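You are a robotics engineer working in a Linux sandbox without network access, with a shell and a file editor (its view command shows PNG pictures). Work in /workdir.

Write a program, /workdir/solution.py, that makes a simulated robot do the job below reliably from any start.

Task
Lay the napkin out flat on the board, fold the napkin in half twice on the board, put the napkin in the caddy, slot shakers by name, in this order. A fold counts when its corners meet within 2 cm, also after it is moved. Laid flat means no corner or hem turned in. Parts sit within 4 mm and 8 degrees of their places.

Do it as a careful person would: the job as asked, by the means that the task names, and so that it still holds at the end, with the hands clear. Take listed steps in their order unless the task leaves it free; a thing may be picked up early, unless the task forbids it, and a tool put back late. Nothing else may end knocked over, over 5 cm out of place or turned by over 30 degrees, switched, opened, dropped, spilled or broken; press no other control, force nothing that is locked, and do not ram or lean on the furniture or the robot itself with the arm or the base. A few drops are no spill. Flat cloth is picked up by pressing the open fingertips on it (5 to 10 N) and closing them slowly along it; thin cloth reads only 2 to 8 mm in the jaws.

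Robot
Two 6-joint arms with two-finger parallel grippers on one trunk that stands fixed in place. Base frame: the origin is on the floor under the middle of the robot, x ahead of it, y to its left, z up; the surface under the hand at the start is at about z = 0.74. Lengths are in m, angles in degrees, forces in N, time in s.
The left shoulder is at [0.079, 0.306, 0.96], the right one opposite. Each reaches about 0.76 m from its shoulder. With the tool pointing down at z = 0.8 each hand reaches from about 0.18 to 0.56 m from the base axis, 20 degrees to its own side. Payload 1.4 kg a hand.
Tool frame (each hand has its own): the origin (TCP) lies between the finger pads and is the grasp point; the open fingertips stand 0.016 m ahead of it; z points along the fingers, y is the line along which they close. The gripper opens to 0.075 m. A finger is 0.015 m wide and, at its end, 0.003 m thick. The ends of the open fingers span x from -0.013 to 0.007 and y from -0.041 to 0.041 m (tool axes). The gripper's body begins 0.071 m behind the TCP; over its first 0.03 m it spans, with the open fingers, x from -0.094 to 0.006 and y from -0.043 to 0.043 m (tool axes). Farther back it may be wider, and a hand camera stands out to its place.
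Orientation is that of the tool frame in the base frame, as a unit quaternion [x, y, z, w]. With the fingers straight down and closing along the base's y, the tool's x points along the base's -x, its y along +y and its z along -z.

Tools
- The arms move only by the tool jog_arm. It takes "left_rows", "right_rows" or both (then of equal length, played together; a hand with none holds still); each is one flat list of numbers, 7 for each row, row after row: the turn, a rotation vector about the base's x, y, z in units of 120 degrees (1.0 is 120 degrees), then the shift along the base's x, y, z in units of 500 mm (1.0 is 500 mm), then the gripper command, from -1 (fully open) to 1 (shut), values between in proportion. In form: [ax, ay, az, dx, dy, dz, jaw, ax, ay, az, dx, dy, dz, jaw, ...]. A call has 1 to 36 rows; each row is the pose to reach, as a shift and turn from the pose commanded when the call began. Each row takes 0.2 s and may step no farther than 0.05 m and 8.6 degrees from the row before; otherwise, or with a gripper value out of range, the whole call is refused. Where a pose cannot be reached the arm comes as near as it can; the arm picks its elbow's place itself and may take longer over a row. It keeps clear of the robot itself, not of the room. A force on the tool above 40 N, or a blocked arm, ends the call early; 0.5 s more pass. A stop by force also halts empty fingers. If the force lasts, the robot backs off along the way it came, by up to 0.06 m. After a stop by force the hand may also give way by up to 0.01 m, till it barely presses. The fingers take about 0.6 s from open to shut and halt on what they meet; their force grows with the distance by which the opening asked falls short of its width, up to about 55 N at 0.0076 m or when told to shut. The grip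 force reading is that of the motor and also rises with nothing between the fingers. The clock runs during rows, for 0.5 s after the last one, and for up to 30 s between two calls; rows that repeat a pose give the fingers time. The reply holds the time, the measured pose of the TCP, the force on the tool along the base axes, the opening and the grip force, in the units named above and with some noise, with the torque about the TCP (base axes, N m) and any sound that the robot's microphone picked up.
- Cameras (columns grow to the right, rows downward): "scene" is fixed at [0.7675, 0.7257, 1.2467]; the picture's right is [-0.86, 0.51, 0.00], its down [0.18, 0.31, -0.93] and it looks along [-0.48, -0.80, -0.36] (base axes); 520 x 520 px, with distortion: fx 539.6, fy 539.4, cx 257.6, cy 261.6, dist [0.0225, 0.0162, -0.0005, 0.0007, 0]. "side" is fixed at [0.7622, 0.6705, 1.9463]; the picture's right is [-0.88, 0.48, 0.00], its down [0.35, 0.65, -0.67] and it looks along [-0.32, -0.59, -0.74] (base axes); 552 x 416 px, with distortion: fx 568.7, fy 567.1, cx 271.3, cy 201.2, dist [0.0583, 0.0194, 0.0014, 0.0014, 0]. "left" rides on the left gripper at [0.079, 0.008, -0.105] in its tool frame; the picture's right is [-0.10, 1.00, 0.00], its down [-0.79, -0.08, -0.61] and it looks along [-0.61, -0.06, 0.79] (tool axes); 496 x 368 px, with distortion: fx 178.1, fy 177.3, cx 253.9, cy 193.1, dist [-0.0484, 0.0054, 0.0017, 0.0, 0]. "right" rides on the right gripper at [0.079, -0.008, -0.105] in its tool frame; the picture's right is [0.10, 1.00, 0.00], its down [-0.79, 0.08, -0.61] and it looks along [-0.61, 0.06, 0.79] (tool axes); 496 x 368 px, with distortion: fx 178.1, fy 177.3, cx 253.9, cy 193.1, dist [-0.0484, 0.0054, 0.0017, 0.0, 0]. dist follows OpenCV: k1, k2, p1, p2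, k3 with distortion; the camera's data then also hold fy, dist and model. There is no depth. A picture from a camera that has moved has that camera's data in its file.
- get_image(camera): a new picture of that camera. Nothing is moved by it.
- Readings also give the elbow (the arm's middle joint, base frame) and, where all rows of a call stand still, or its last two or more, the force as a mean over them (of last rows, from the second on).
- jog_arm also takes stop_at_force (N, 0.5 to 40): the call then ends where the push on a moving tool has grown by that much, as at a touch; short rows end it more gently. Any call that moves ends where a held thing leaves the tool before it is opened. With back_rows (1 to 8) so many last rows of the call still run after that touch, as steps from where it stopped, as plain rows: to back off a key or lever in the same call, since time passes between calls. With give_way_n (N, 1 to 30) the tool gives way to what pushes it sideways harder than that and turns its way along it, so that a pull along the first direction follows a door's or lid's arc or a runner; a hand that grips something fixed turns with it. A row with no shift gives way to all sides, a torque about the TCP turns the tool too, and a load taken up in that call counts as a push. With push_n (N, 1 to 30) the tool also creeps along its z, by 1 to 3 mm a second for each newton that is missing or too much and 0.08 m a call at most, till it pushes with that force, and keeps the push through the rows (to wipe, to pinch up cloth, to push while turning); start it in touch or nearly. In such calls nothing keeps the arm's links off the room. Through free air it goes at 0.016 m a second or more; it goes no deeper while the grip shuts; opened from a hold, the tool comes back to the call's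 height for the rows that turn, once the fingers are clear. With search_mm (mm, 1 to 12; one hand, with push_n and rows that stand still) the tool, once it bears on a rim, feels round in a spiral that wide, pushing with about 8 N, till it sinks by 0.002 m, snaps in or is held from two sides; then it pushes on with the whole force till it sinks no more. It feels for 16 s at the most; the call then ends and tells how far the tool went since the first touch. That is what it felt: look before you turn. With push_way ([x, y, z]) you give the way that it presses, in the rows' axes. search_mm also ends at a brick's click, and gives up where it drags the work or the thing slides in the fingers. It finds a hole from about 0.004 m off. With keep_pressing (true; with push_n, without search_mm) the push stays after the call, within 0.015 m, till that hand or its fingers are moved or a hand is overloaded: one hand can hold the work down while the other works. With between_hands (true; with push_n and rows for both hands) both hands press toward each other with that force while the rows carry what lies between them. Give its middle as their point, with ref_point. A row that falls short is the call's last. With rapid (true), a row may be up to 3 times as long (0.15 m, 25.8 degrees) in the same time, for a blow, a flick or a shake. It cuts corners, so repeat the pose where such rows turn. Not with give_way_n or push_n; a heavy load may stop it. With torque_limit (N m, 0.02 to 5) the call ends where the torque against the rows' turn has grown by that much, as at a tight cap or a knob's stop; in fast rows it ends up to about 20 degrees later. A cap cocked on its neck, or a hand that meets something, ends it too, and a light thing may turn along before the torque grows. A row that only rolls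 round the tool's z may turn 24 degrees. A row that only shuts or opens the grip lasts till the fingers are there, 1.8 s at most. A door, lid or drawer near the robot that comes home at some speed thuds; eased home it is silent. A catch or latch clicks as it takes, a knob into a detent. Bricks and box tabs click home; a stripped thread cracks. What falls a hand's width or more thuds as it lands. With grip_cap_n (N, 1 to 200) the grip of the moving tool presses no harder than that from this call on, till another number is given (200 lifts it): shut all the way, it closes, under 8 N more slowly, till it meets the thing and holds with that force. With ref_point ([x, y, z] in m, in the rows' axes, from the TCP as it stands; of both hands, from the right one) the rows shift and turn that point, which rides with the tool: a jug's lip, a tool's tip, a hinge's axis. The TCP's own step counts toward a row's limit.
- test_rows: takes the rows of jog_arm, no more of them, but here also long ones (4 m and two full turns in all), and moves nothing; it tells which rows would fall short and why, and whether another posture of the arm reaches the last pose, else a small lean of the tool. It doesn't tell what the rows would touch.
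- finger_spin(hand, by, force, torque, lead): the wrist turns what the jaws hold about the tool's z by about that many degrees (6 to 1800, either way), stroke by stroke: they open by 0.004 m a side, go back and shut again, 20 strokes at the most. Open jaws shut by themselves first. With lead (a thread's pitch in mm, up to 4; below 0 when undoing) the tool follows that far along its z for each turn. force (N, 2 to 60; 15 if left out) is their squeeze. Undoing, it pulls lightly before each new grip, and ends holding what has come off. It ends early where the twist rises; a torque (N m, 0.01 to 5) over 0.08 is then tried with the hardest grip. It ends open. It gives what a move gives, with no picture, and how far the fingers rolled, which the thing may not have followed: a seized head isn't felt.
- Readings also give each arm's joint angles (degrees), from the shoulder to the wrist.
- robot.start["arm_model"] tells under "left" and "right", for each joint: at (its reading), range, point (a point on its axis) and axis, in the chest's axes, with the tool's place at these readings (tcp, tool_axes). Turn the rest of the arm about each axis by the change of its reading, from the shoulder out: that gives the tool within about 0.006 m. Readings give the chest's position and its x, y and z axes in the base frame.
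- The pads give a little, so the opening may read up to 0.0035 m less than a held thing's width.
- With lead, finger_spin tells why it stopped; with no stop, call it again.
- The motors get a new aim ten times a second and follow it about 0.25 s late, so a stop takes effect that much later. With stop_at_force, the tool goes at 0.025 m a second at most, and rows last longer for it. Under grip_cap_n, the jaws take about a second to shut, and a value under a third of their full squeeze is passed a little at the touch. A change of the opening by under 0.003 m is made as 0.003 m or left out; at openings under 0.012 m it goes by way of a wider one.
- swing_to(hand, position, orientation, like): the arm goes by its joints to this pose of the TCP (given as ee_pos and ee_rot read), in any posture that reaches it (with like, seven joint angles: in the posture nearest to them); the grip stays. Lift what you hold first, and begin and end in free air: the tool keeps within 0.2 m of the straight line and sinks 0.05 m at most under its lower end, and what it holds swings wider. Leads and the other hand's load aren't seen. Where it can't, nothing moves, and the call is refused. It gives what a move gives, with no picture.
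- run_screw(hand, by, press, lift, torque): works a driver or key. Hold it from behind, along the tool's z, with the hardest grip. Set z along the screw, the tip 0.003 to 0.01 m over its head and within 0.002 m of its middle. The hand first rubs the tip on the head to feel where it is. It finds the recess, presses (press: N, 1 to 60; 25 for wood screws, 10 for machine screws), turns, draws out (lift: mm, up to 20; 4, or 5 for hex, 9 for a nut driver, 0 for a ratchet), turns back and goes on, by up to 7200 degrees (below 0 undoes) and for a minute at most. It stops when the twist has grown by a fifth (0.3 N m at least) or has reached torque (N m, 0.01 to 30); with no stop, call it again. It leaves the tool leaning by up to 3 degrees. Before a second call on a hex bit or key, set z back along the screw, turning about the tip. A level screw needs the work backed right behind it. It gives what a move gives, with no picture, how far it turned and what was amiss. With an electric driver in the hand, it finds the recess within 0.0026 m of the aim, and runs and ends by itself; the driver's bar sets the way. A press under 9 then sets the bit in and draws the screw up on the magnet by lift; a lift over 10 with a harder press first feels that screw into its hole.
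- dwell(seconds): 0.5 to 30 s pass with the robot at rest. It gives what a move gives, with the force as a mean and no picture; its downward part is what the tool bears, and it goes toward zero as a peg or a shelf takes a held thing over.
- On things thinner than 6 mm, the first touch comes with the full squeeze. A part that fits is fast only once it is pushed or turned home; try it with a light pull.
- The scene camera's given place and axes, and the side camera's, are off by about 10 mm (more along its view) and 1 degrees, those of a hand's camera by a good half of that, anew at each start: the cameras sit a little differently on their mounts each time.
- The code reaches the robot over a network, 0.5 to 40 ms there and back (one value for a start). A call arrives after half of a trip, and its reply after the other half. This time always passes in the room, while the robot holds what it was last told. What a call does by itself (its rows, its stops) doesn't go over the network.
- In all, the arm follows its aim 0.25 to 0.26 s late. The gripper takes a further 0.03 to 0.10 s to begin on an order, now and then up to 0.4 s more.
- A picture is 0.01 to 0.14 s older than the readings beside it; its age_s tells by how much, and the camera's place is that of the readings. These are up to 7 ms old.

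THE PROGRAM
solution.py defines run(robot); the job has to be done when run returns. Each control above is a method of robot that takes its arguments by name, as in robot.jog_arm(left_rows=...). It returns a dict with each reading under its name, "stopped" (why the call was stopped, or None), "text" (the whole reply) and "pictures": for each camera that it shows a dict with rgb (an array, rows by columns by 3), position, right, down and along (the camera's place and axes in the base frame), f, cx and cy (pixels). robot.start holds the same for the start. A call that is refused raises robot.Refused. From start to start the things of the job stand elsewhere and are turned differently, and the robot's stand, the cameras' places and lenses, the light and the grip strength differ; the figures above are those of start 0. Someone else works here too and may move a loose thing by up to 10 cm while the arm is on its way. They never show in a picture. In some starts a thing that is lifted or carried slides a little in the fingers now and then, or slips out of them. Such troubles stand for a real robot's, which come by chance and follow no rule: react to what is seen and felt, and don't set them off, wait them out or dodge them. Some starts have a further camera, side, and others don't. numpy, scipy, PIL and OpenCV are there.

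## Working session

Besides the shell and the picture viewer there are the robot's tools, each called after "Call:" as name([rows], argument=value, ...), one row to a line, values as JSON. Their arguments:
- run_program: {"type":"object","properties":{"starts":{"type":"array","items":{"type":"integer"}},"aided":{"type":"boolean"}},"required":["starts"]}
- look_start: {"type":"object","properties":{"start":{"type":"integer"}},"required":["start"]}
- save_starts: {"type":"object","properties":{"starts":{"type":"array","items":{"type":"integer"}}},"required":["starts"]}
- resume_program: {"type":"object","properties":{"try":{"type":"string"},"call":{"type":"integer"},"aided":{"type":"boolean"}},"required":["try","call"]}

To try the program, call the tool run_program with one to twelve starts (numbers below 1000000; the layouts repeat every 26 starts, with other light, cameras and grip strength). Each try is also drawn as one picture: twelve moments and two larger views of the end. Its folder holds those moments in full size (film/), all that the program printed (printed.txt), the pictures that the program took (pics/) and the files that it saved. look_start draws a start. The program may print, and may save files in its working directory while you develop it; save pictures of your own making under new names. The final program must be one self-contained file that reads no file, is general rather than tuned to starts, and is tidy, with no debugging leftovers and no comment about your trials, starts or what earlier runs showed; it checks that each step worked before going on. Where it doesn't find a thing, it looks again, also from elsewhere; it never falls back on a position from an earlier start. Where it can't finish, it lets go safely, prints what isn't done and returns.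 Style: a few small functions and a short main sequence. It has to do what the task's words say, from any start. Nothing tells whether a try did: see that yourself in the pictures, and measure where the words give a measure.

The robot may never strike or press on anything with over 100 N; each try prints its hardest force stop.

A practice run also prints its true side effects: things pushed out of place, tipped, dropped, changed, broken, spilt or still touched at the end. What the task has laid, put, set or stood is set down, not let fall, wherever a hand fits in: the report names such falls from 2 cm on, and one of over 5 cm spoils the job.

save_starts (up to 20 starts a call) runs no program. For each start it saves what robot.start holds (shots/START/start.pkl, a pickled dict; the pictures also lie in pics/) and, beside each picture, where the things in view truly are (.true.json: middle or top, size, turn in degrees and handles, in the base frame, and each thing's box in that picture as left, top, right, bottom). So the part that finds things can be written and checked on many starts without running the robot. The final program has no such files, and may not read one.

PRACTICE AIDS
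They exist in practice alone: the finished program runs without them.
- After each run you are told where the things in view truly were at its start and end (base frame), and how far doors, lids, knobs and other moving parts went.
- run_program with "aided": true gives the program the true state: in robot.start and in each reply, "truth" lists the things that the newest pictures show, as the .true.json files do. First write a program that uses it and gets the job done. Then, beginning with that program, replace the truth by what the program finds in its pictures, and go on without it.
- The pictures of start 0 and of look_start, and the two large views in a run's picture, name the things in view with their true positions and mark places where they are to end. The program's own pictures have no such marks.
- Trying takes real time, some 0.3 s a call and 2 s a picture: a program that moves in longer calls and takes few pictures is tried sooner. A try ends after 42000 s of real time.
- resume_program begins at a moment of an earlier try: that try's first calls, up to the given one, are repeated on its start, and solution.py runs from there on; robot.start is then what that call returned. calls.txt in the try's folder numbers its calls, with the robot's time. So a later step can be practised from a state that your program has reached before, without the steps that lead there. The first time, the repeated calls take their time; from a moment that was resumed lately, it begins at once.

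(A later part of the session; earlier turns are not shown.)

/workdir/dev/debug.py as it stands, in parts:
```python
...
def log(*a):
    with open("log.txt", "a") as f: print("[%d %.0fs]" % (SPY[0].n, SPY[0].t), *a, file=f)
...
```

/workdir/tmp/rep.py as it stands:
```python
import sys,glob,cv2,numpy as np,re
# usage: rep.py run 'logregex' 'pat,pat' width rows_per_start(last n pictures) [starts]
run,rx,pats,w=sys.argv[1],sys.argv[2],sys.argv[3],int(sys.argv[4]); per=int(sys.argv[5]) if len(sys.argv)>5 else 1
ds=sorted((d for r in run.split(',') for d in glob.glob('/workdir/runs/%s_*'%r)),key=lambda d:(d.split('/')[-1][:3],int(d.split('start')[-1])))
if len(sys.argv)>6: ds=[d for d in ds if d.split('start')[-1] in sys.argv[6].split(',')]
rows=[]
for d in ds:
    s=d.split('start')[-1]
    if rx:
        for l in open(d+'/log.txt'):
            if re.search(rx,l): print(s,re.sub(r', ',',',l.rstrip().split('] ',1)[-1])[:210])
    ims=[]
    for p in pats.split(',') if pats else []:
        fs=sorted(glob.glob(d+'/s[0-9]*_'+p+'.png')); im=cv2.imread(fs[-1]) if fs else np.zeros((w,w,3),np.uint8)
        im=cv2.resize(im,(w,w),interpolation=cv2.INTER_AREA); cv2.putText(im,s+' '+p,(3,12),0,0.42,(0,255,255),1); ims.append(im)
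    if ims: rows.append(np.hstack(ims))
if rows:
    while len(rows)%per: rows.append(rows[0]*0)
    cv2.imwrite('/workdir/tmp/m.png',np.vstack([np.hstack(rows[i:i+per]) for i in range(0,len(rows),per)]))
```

```bash
cd /workdir; cat > tmp/tab.py <<'E'
import sys,glob,re,numpy as np,ast
# usage: tab.py run tags : corner offsets from C2 (lower left) / pairs
run=sys.argv[1]; tags=sys.argv[2].split(',')
for d in sorted(glob.glob('/workdir/runs/%s_*'%run),key=lambda d:int(d.split('start')[-1])):
    L=open(d+'/log.txt').read().split('\n'); s=d.split('start')[-1]
    V=[l.split(' V ')[1] for l in L if ' V ' in l]; out=[s,re.sub(r"[' ]","",V[0]) if V else '']
    out.append('gaps '+' '.join('/'.join(re.findall(r'\], (0\.\d+)\)',l)) for l in L if '] pick' in l))
    print(' '.join(out)); out=[]
    for t in tags:
      for l in L:
        m=re.search(r'[=#]%s (\[\[.*?\]\])'%t,l)
        if m:
            C=np.array(ast.literal_eval(m.group(1))); f=lambda v:'(%s)'%','.join(map(str,v))
            if np.linalg.norm(C[0]-C[1])>200 and np.linalg.norm(C[3]-C[2])>200: out.append('%s R%s L%s'%(t,f(C[3]-C[0]),f(C[2]-C[1])))
            else: o=(C[1]+C[2])//2*[1,1,0]; out.append('%s A%s B%s low%s S%d'%(t,f(C[0]-o),f(C[3]-o),f(C[2]-C[1]),max(np.linalg.norm(a-b) for a in C for b in C)))
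    print('    '+' | '.join(out))
E
python3 tmp/tab.py 096 strip,held,down,square,pat2; python3 tmp/rep.py 096 "Error|STOPPED" strip,down,square 320 2
```

```text
340 {r:(diag,0.018,0),d:0.035} gaps 0.0017/0.0014 0.0024
    strip R(10,6,9) L(6,-7,1) | held R(8,12,6) L(1,-11,1) | down A(32,-80,43) B(40,-64,42) low(2,-10,1) S100 | square A(15,-94,15) B(8,-51,18) low(2,-10,1) S101 | pat2 A(7,-79,25) B(9,-22,14) low(-10,-13,0) S89
366 {r:(diag,0.022,0),d:0.03} gaps 0.0017/0.0017 0.0085
    strip R(28,16,6) L(14,-17,24) | held R(18,13,39) L(5,-14,18) | down A(66,-122,13) B(63,-53,8) low(6,-13,19) S146 | square A(66,-124,13) B(60,-47,3) low(6,-12,19) S147 | pat2 A(69,-125,9) B(62,-45,4) low(-1,-9,5) S146
392 {r:(diag,0.014,0),d:0.025} gaps 0.0017/0.0017 0.0017
    strip R(11,7,10) L(20,-8,9) | held R(-3,10,-3) L(19,-6,8) | down A(29,-11,6) B(46,-40,2) low(18,-6,7) S69 | square A(21,-6,8) B(46,-39,2) low(18,-7,7) S69 | pat2 A(16,2,7) B(58,-40,2) low(-3,-3,0) S70
418 {r:(ridge,0.045,0.012),d:0.035,sweep:1} gaps 0.0016/0.0021 0.0028
    strip R(8,5,1) L(0,-12,1) | held R(5,1,1) L(-3,-11,0) | down A(25,-77,4) B(33,-78,3) low(-3,-11,0) S89 | square A(22,-74,4) B(33,-70,4) low(-2,-12,1) S82 | pat2 A(4,-56,4) B(34,-51,17) low(-7,-11,0) S66
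444 {r:(ridge,0.05,0.025),d:0.03,sweep:1} gaps 0.0017/0.0024 0.0024
    strip R(17,19,29) L(12,-6,1) | held R(9,39,50) L(11,-6,1) | down A(29,1,51) B(53,15,2) low(10,-7,1) S60 | square A(5,23,10) B(40,18,3) low(7,-6,1) S45 | pat2 A(-1,24,5) B(39,20,2) low(7,-6,1) S45
470 {r:(ridge,0.04,0.04),d:0.025,sweep:1} gaps 0.0018/0.0015 0.0013
    strip R(11,4,3) L(5,-7,1) | held R(9,-2,1) L(2,-9,1) | down A(-77,-197,-21) B(19,3,29) low(-2,-8,0) S227 | square A(-79,-196,-21) B(35,24,15) low(-2,-8,0) S250 | pat2 A(-79,-197,-21) B(33,26,7) low(-2,-8,0) S251
496 {r:(diag,0.018,0),d:0.035,end:-30} gaps 0.002/0.0004 0.002
    strip R(-301,16,6) L(-302,-2,0) | held R(-284,3,6) L(-306,-12,0) | down R(-48,19,6) L(-310,-10,0) | square R(-47,19,6) L(-312,-21,0) | pat2 R(-41,22,5) L(-310,-22,0)
522 {r:(diag,0.022,25),d:0.03,end:-30} gaps 0.0019/0.0015 0.0022
    strip R(29,4,13) L(9,-8,13) | held R(38,2,5) L(9,-8,14) | down A(-68,-134,-21) B(18,-40,19) low(6,-7,10) S154 | square A(-69,-138,-22) B(17,-45,13) low(7,-7,11) S158 | pat2 A(-66,-139,-22) B(18,-42,10) low(1,-5,1) S158
548 {r:(diag,0.022,-25),d:0.03,f:0.35} gaps 0.0019/0.0016 0.0016
    strip R(12,14,8) L(8,-3,1) | held R(7,6,11) L(8,-2,1) | down A(-40,-235,1) B(14,-42,23) low(7,0,1) S239 | square A(-39,-234,1) B(6,-3,12) low(5,-1,1) S237 | pat2 A(-39,-244,1) B(23,27,21) low(2,0,1) S278
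574 {r:(ridge,0.06,0.02),d:0.03,f:0.65} gaps 0.0018/0.0021 0.0024
    strip R(8,7,5) L(3,-8,1) | held R(0,0,8) L(3,-8,1) | down A(89,-111,9) B(63,-92,11) low(2,-8,1) S146 | square A(58,-122,10) B(43,-92,8) low(2,-9,1) S140 | pat2 A(63,-112,9) B(55,-77,10) low(-1,-8,0) S131
600 {r:(diag,0.014,0),d:0.045,sweep:1} gaps 0.002/0.0013 0.0017
    strip R(239,50,9) L(43,-61,0) | held R(196,55,8) L(42,-54,0) | down A(29,-86,6) B(119,-120,25) low(40,-43,0) S200 | square A(48,-63,3) B(113,-117,24) low(37,-41,0) S191 | pat2 A(-4,47,1) B(112,-117,24) low(38,-41,0) S202
626 {r:(diag,0.033,0),d:0.03,h:0.03} gaps 0.0017/0.0017 0.002
    strip R(25,20,0) L(1,-10,7) | held R(17,23,-21) L(-2,-8,5) | down A(27,-78,64) B(36,-51,36) low(-3,-5,3) S105 | square A(-4,-70,4) B(21,-22,20) low(-3,-4,0) S72 | pat2 A(1,-37,41) B(21,-2,17) low(-5,-4,0) S55
600 STOPPED stopped in row 3 (right hand): the arm was blocked; the commanded pose is now the measured one
```

View /workdir/tmp/m.png

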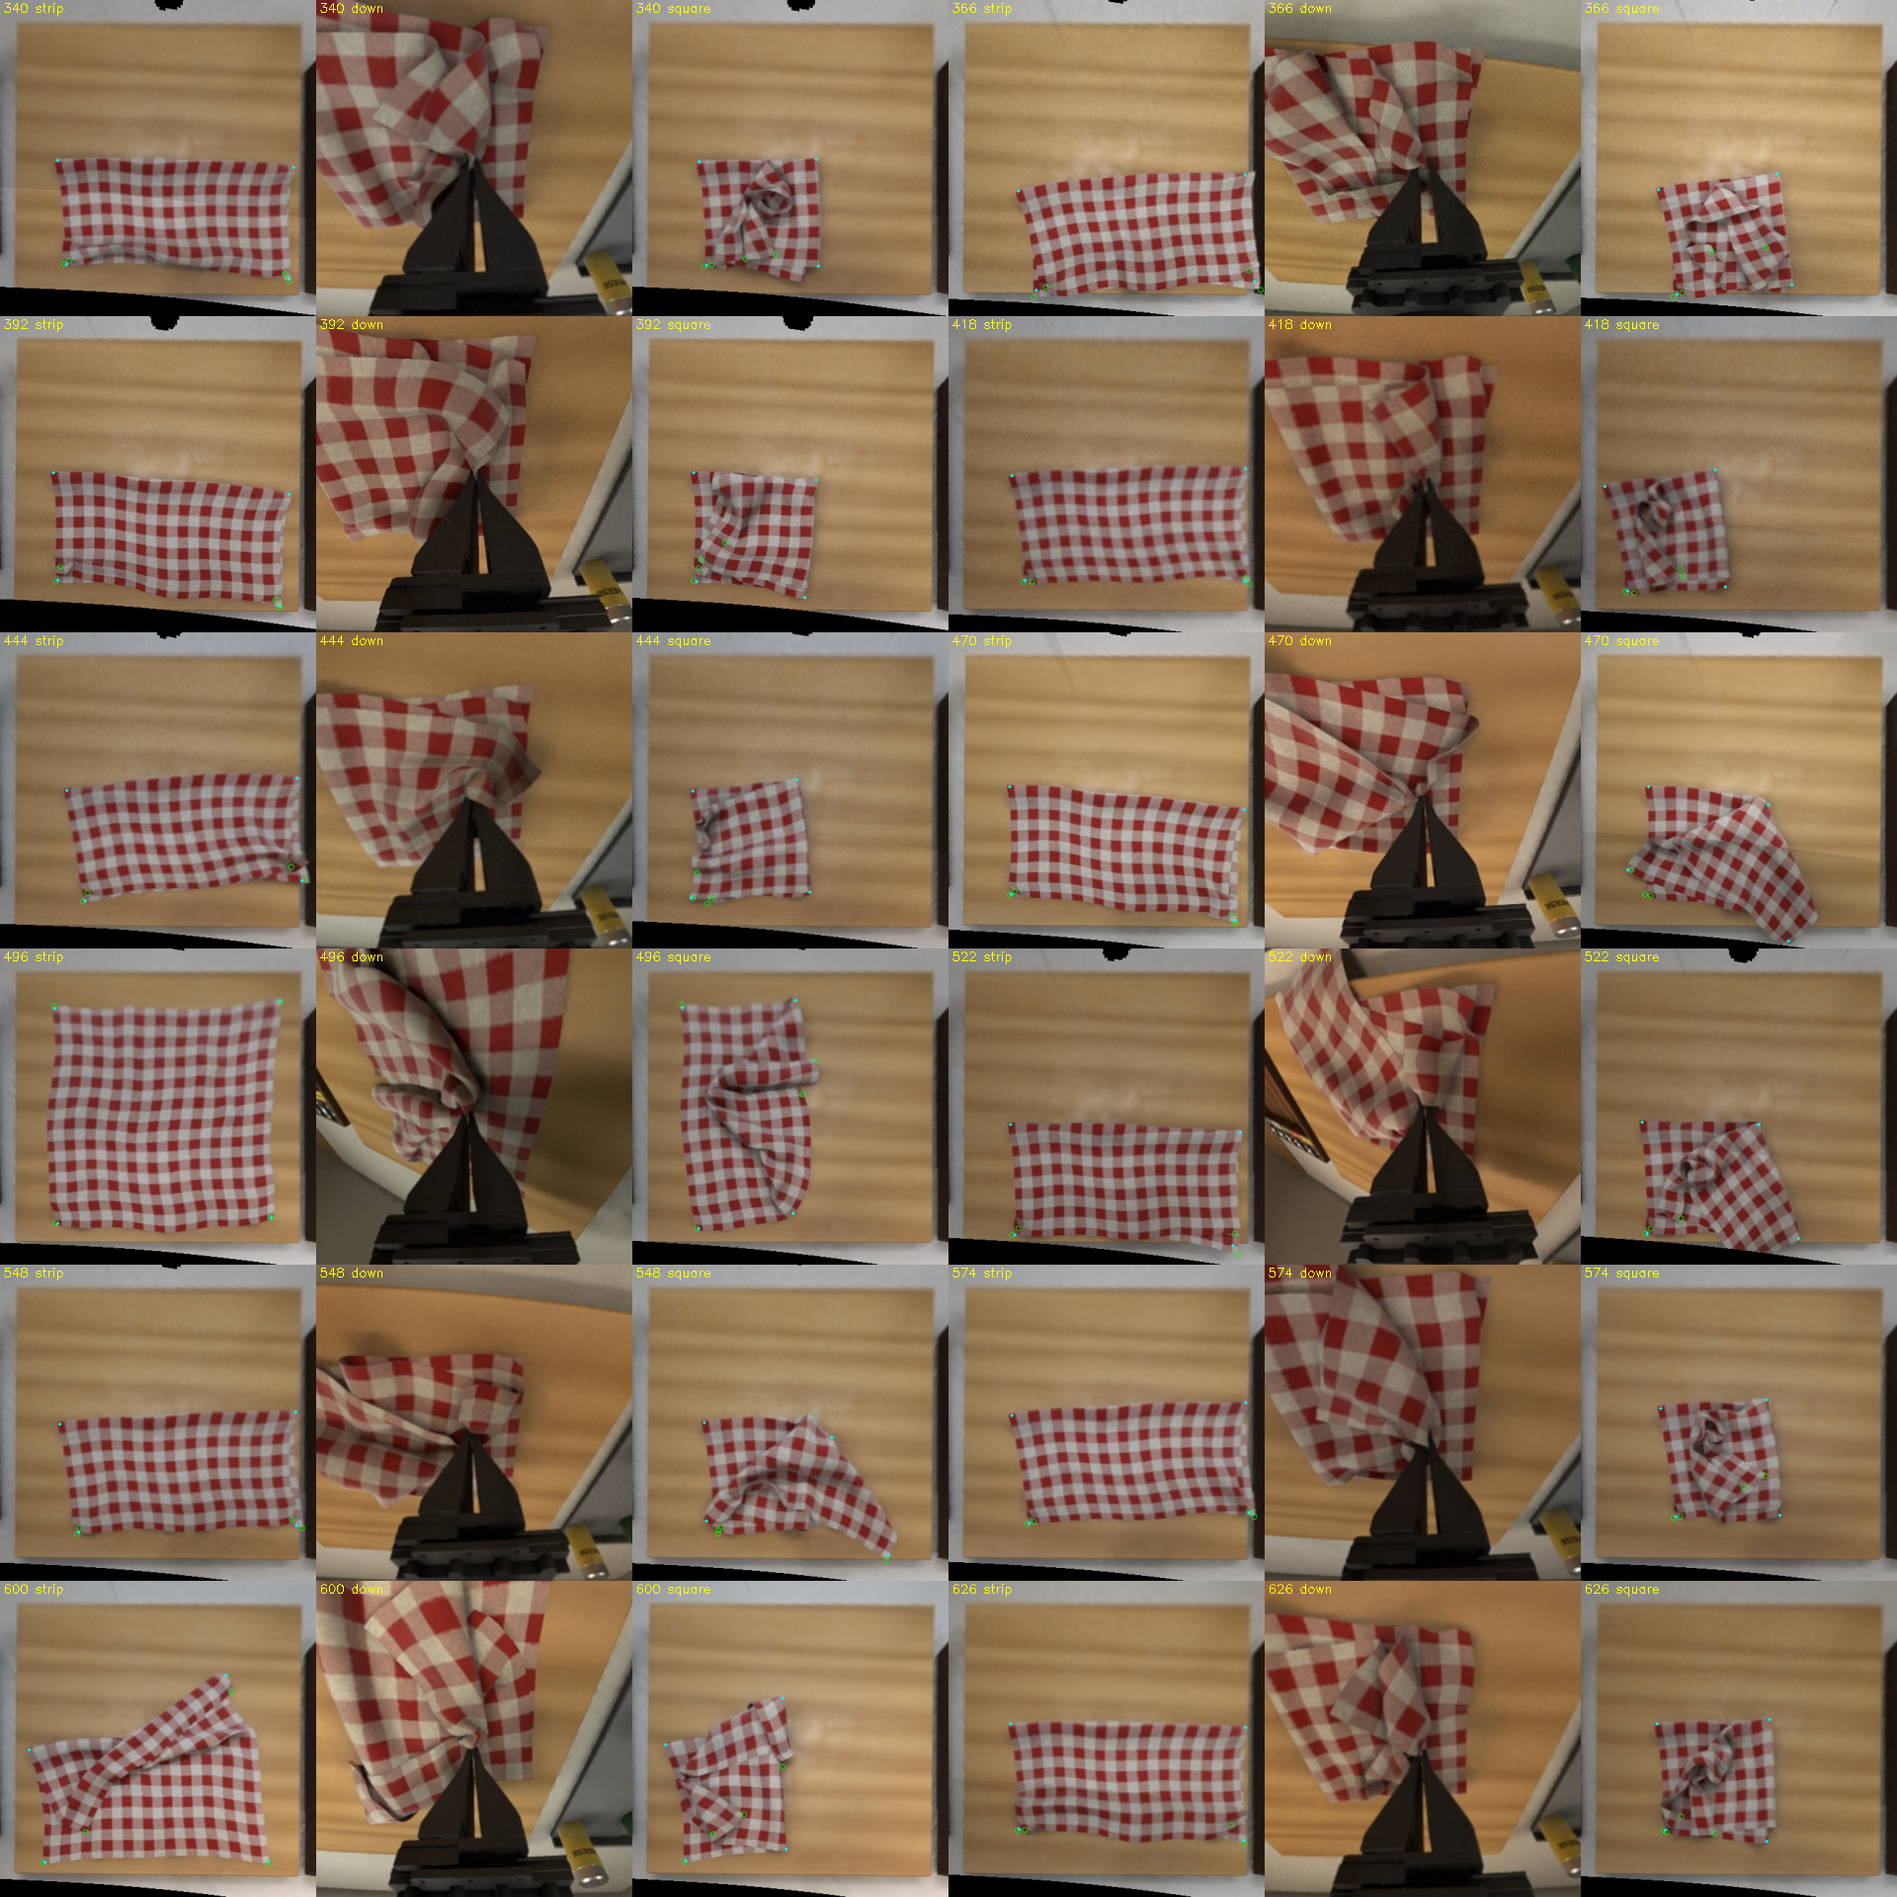

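```bash
cd /workdir; python3 tmp/rep.py 096 "below|#placed|=strip" "" 1 1 418,470,574,340,548 | cut -c1-150; python3 tmp/rep.py 096 "" lifted,placed 400 2 418,444,470,574
```

```text
340 below [array([-147., 130.]),array([-166.,-183.])] place [-142.  -19.    0.]
340 below [array([-148., 129.]),array([-166.,-182.])] place [-142.  -19.    0.]
340 #placed [[-171,-183,1],[-148,131,1],[-127,111,12],[-156,-166,24]] tips [[-131,109,14],[-153,-169,15]] [0.0017,0.0014]
340 =strip [[-171,-183,1],[-148,131,1],[-142,124,2],[-161,-177,10]] pairs [[-10,-6,-9],[-6,7,-1]] spread 314 open 0.48 top 25
418 below [array([-150., 115.]),array([-143.,-192.])] place [-143.  -20.    0.]
418 below [array([-151., 116.]),array([-142.,-193.])] place [-143.  -20.    0.]
418 #placed [[-151,-197,1],[-150,118,1],[-130,97,11],[-142,-189,19]] tips [[-131,97,14],[-134,-185,15]] [0.0016,0.0021]
418 =strip [[-152,-198,1],[-149,117,1],[-149,105,2],[-144,-193,2]] pairs [[-8,-5,-1],[0,12,-1]] spread 315 open 0.5 top 15
470 below [array([-147., 134.]),array([-163.,-144.])] place [-144.  -19.    0.]
470 below [array([-147., 135.]),array([-170.,-176.])] place [-143.  -19.    0.]
470 #placed [[-185,-179,1],[-146,135,1],[-130,115,13],[-173,-172,15]] tips [[-131,115,13],[-141,-149,15]] [0.0018,0.0015]
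470 =strip [[-185,-179,1],[-146,135,1],[-141,128,2],[-174,-175,4]] pairs [[-11,-4,-3],[-5,7,-1]] spread 316 open 0.5 top 15
548 below [array([-153., 112.]),array([-140.,-193.])] place [-143.  -19.    0.]
548 below [array([-153., 112.]),array([-140.,-192.])] place [-142.  -19.    0.]
548 #placed [[-147,-200,1],[-154,114,1],[-128,94,14],[-132,-172,17]] tips [[-133,94,14],[-134,-172,14]] [0.0019,0.0016]
548 =strip [[-146,-200,1],[-154,114,1],[-146,111,2],[-134,-186,9]] pairs [[-12,-14,-8],[-8,3,-1]] spread 314 open 0.51 top 15
574 below [array([-140., 108.]),array([-126.,-193.])] place [-144.  -20.    0.]
574 below [array([-140., 109.]),array([-125.,-193.])] place [-143.  -20.    0.]
574 #placed [[-130,-205,0],[-141,110,1],[-117,91,12],[-114,-192,30]] tips [[-120,92,14],[-112,-179,15]] [0.0018,0.0021]
574 =strip [[-130,-205,0],[-140,110,1],[-137,102,2],[-122,-198,5]] pairs [[-8,-7,-5],[-3,8,-1]] spread 315 open 0.49 top 16
```

View /workdir/tmp/m.png

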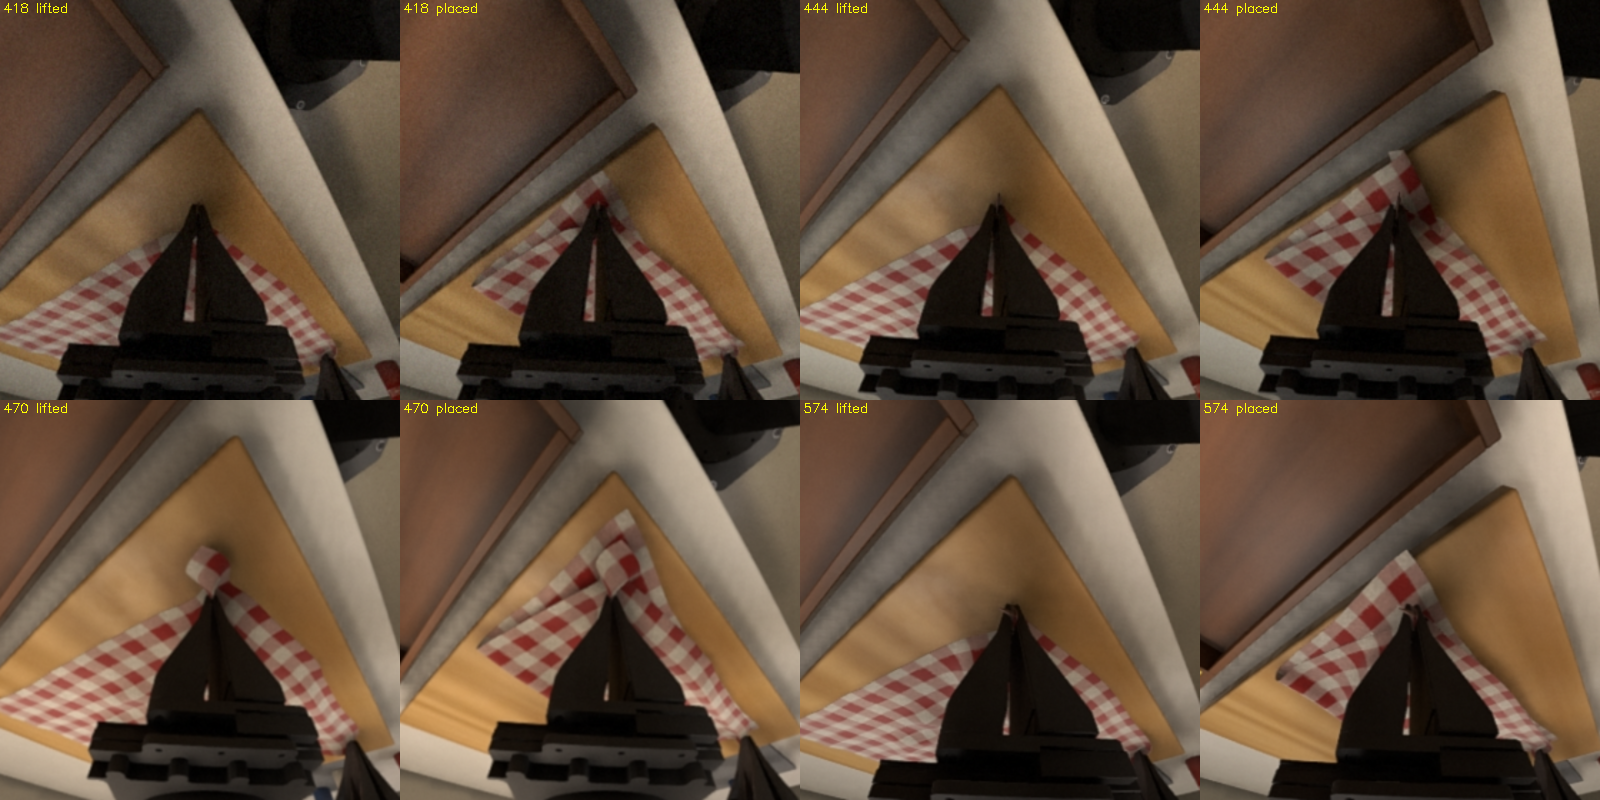

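```bash
cd /workdir; ls; wc -l parts/* exp/p6.py exp/base.py exp/wrap.py dev/debug.py; cat build.sh
```

```text
__pycache__
build.sh
dev
exp
last.sh
parts
pics
runs
shots
show.py
solution.py
start0
tmp
  139 parts/10_geometry.py
  213 parts/20_view.py
   96 parts/30_world.py
  235 parts/40_rig.py
  102 parts/50_napkin_sight.py
  262 parts/60_cloth.py
  123 parts/70_shaker_sight.py
  176 parts/80_shakers.py
   78 exp/p6.py
   26 exp/base.py
   81 exp/wrap.py
   59 dev/debug.py
 1590 total
#!/bin/bash
# usage: build.sh [experiment file]; without one, builds the plain program
cd /workdir
if [ -n "$1" ]; then cat parts/*.py dev/debug.py "$@" > solution.py; else cat parts/*.py > solution.py; fi
python3 -m py_compile solution.py && wc -l solution.py
```

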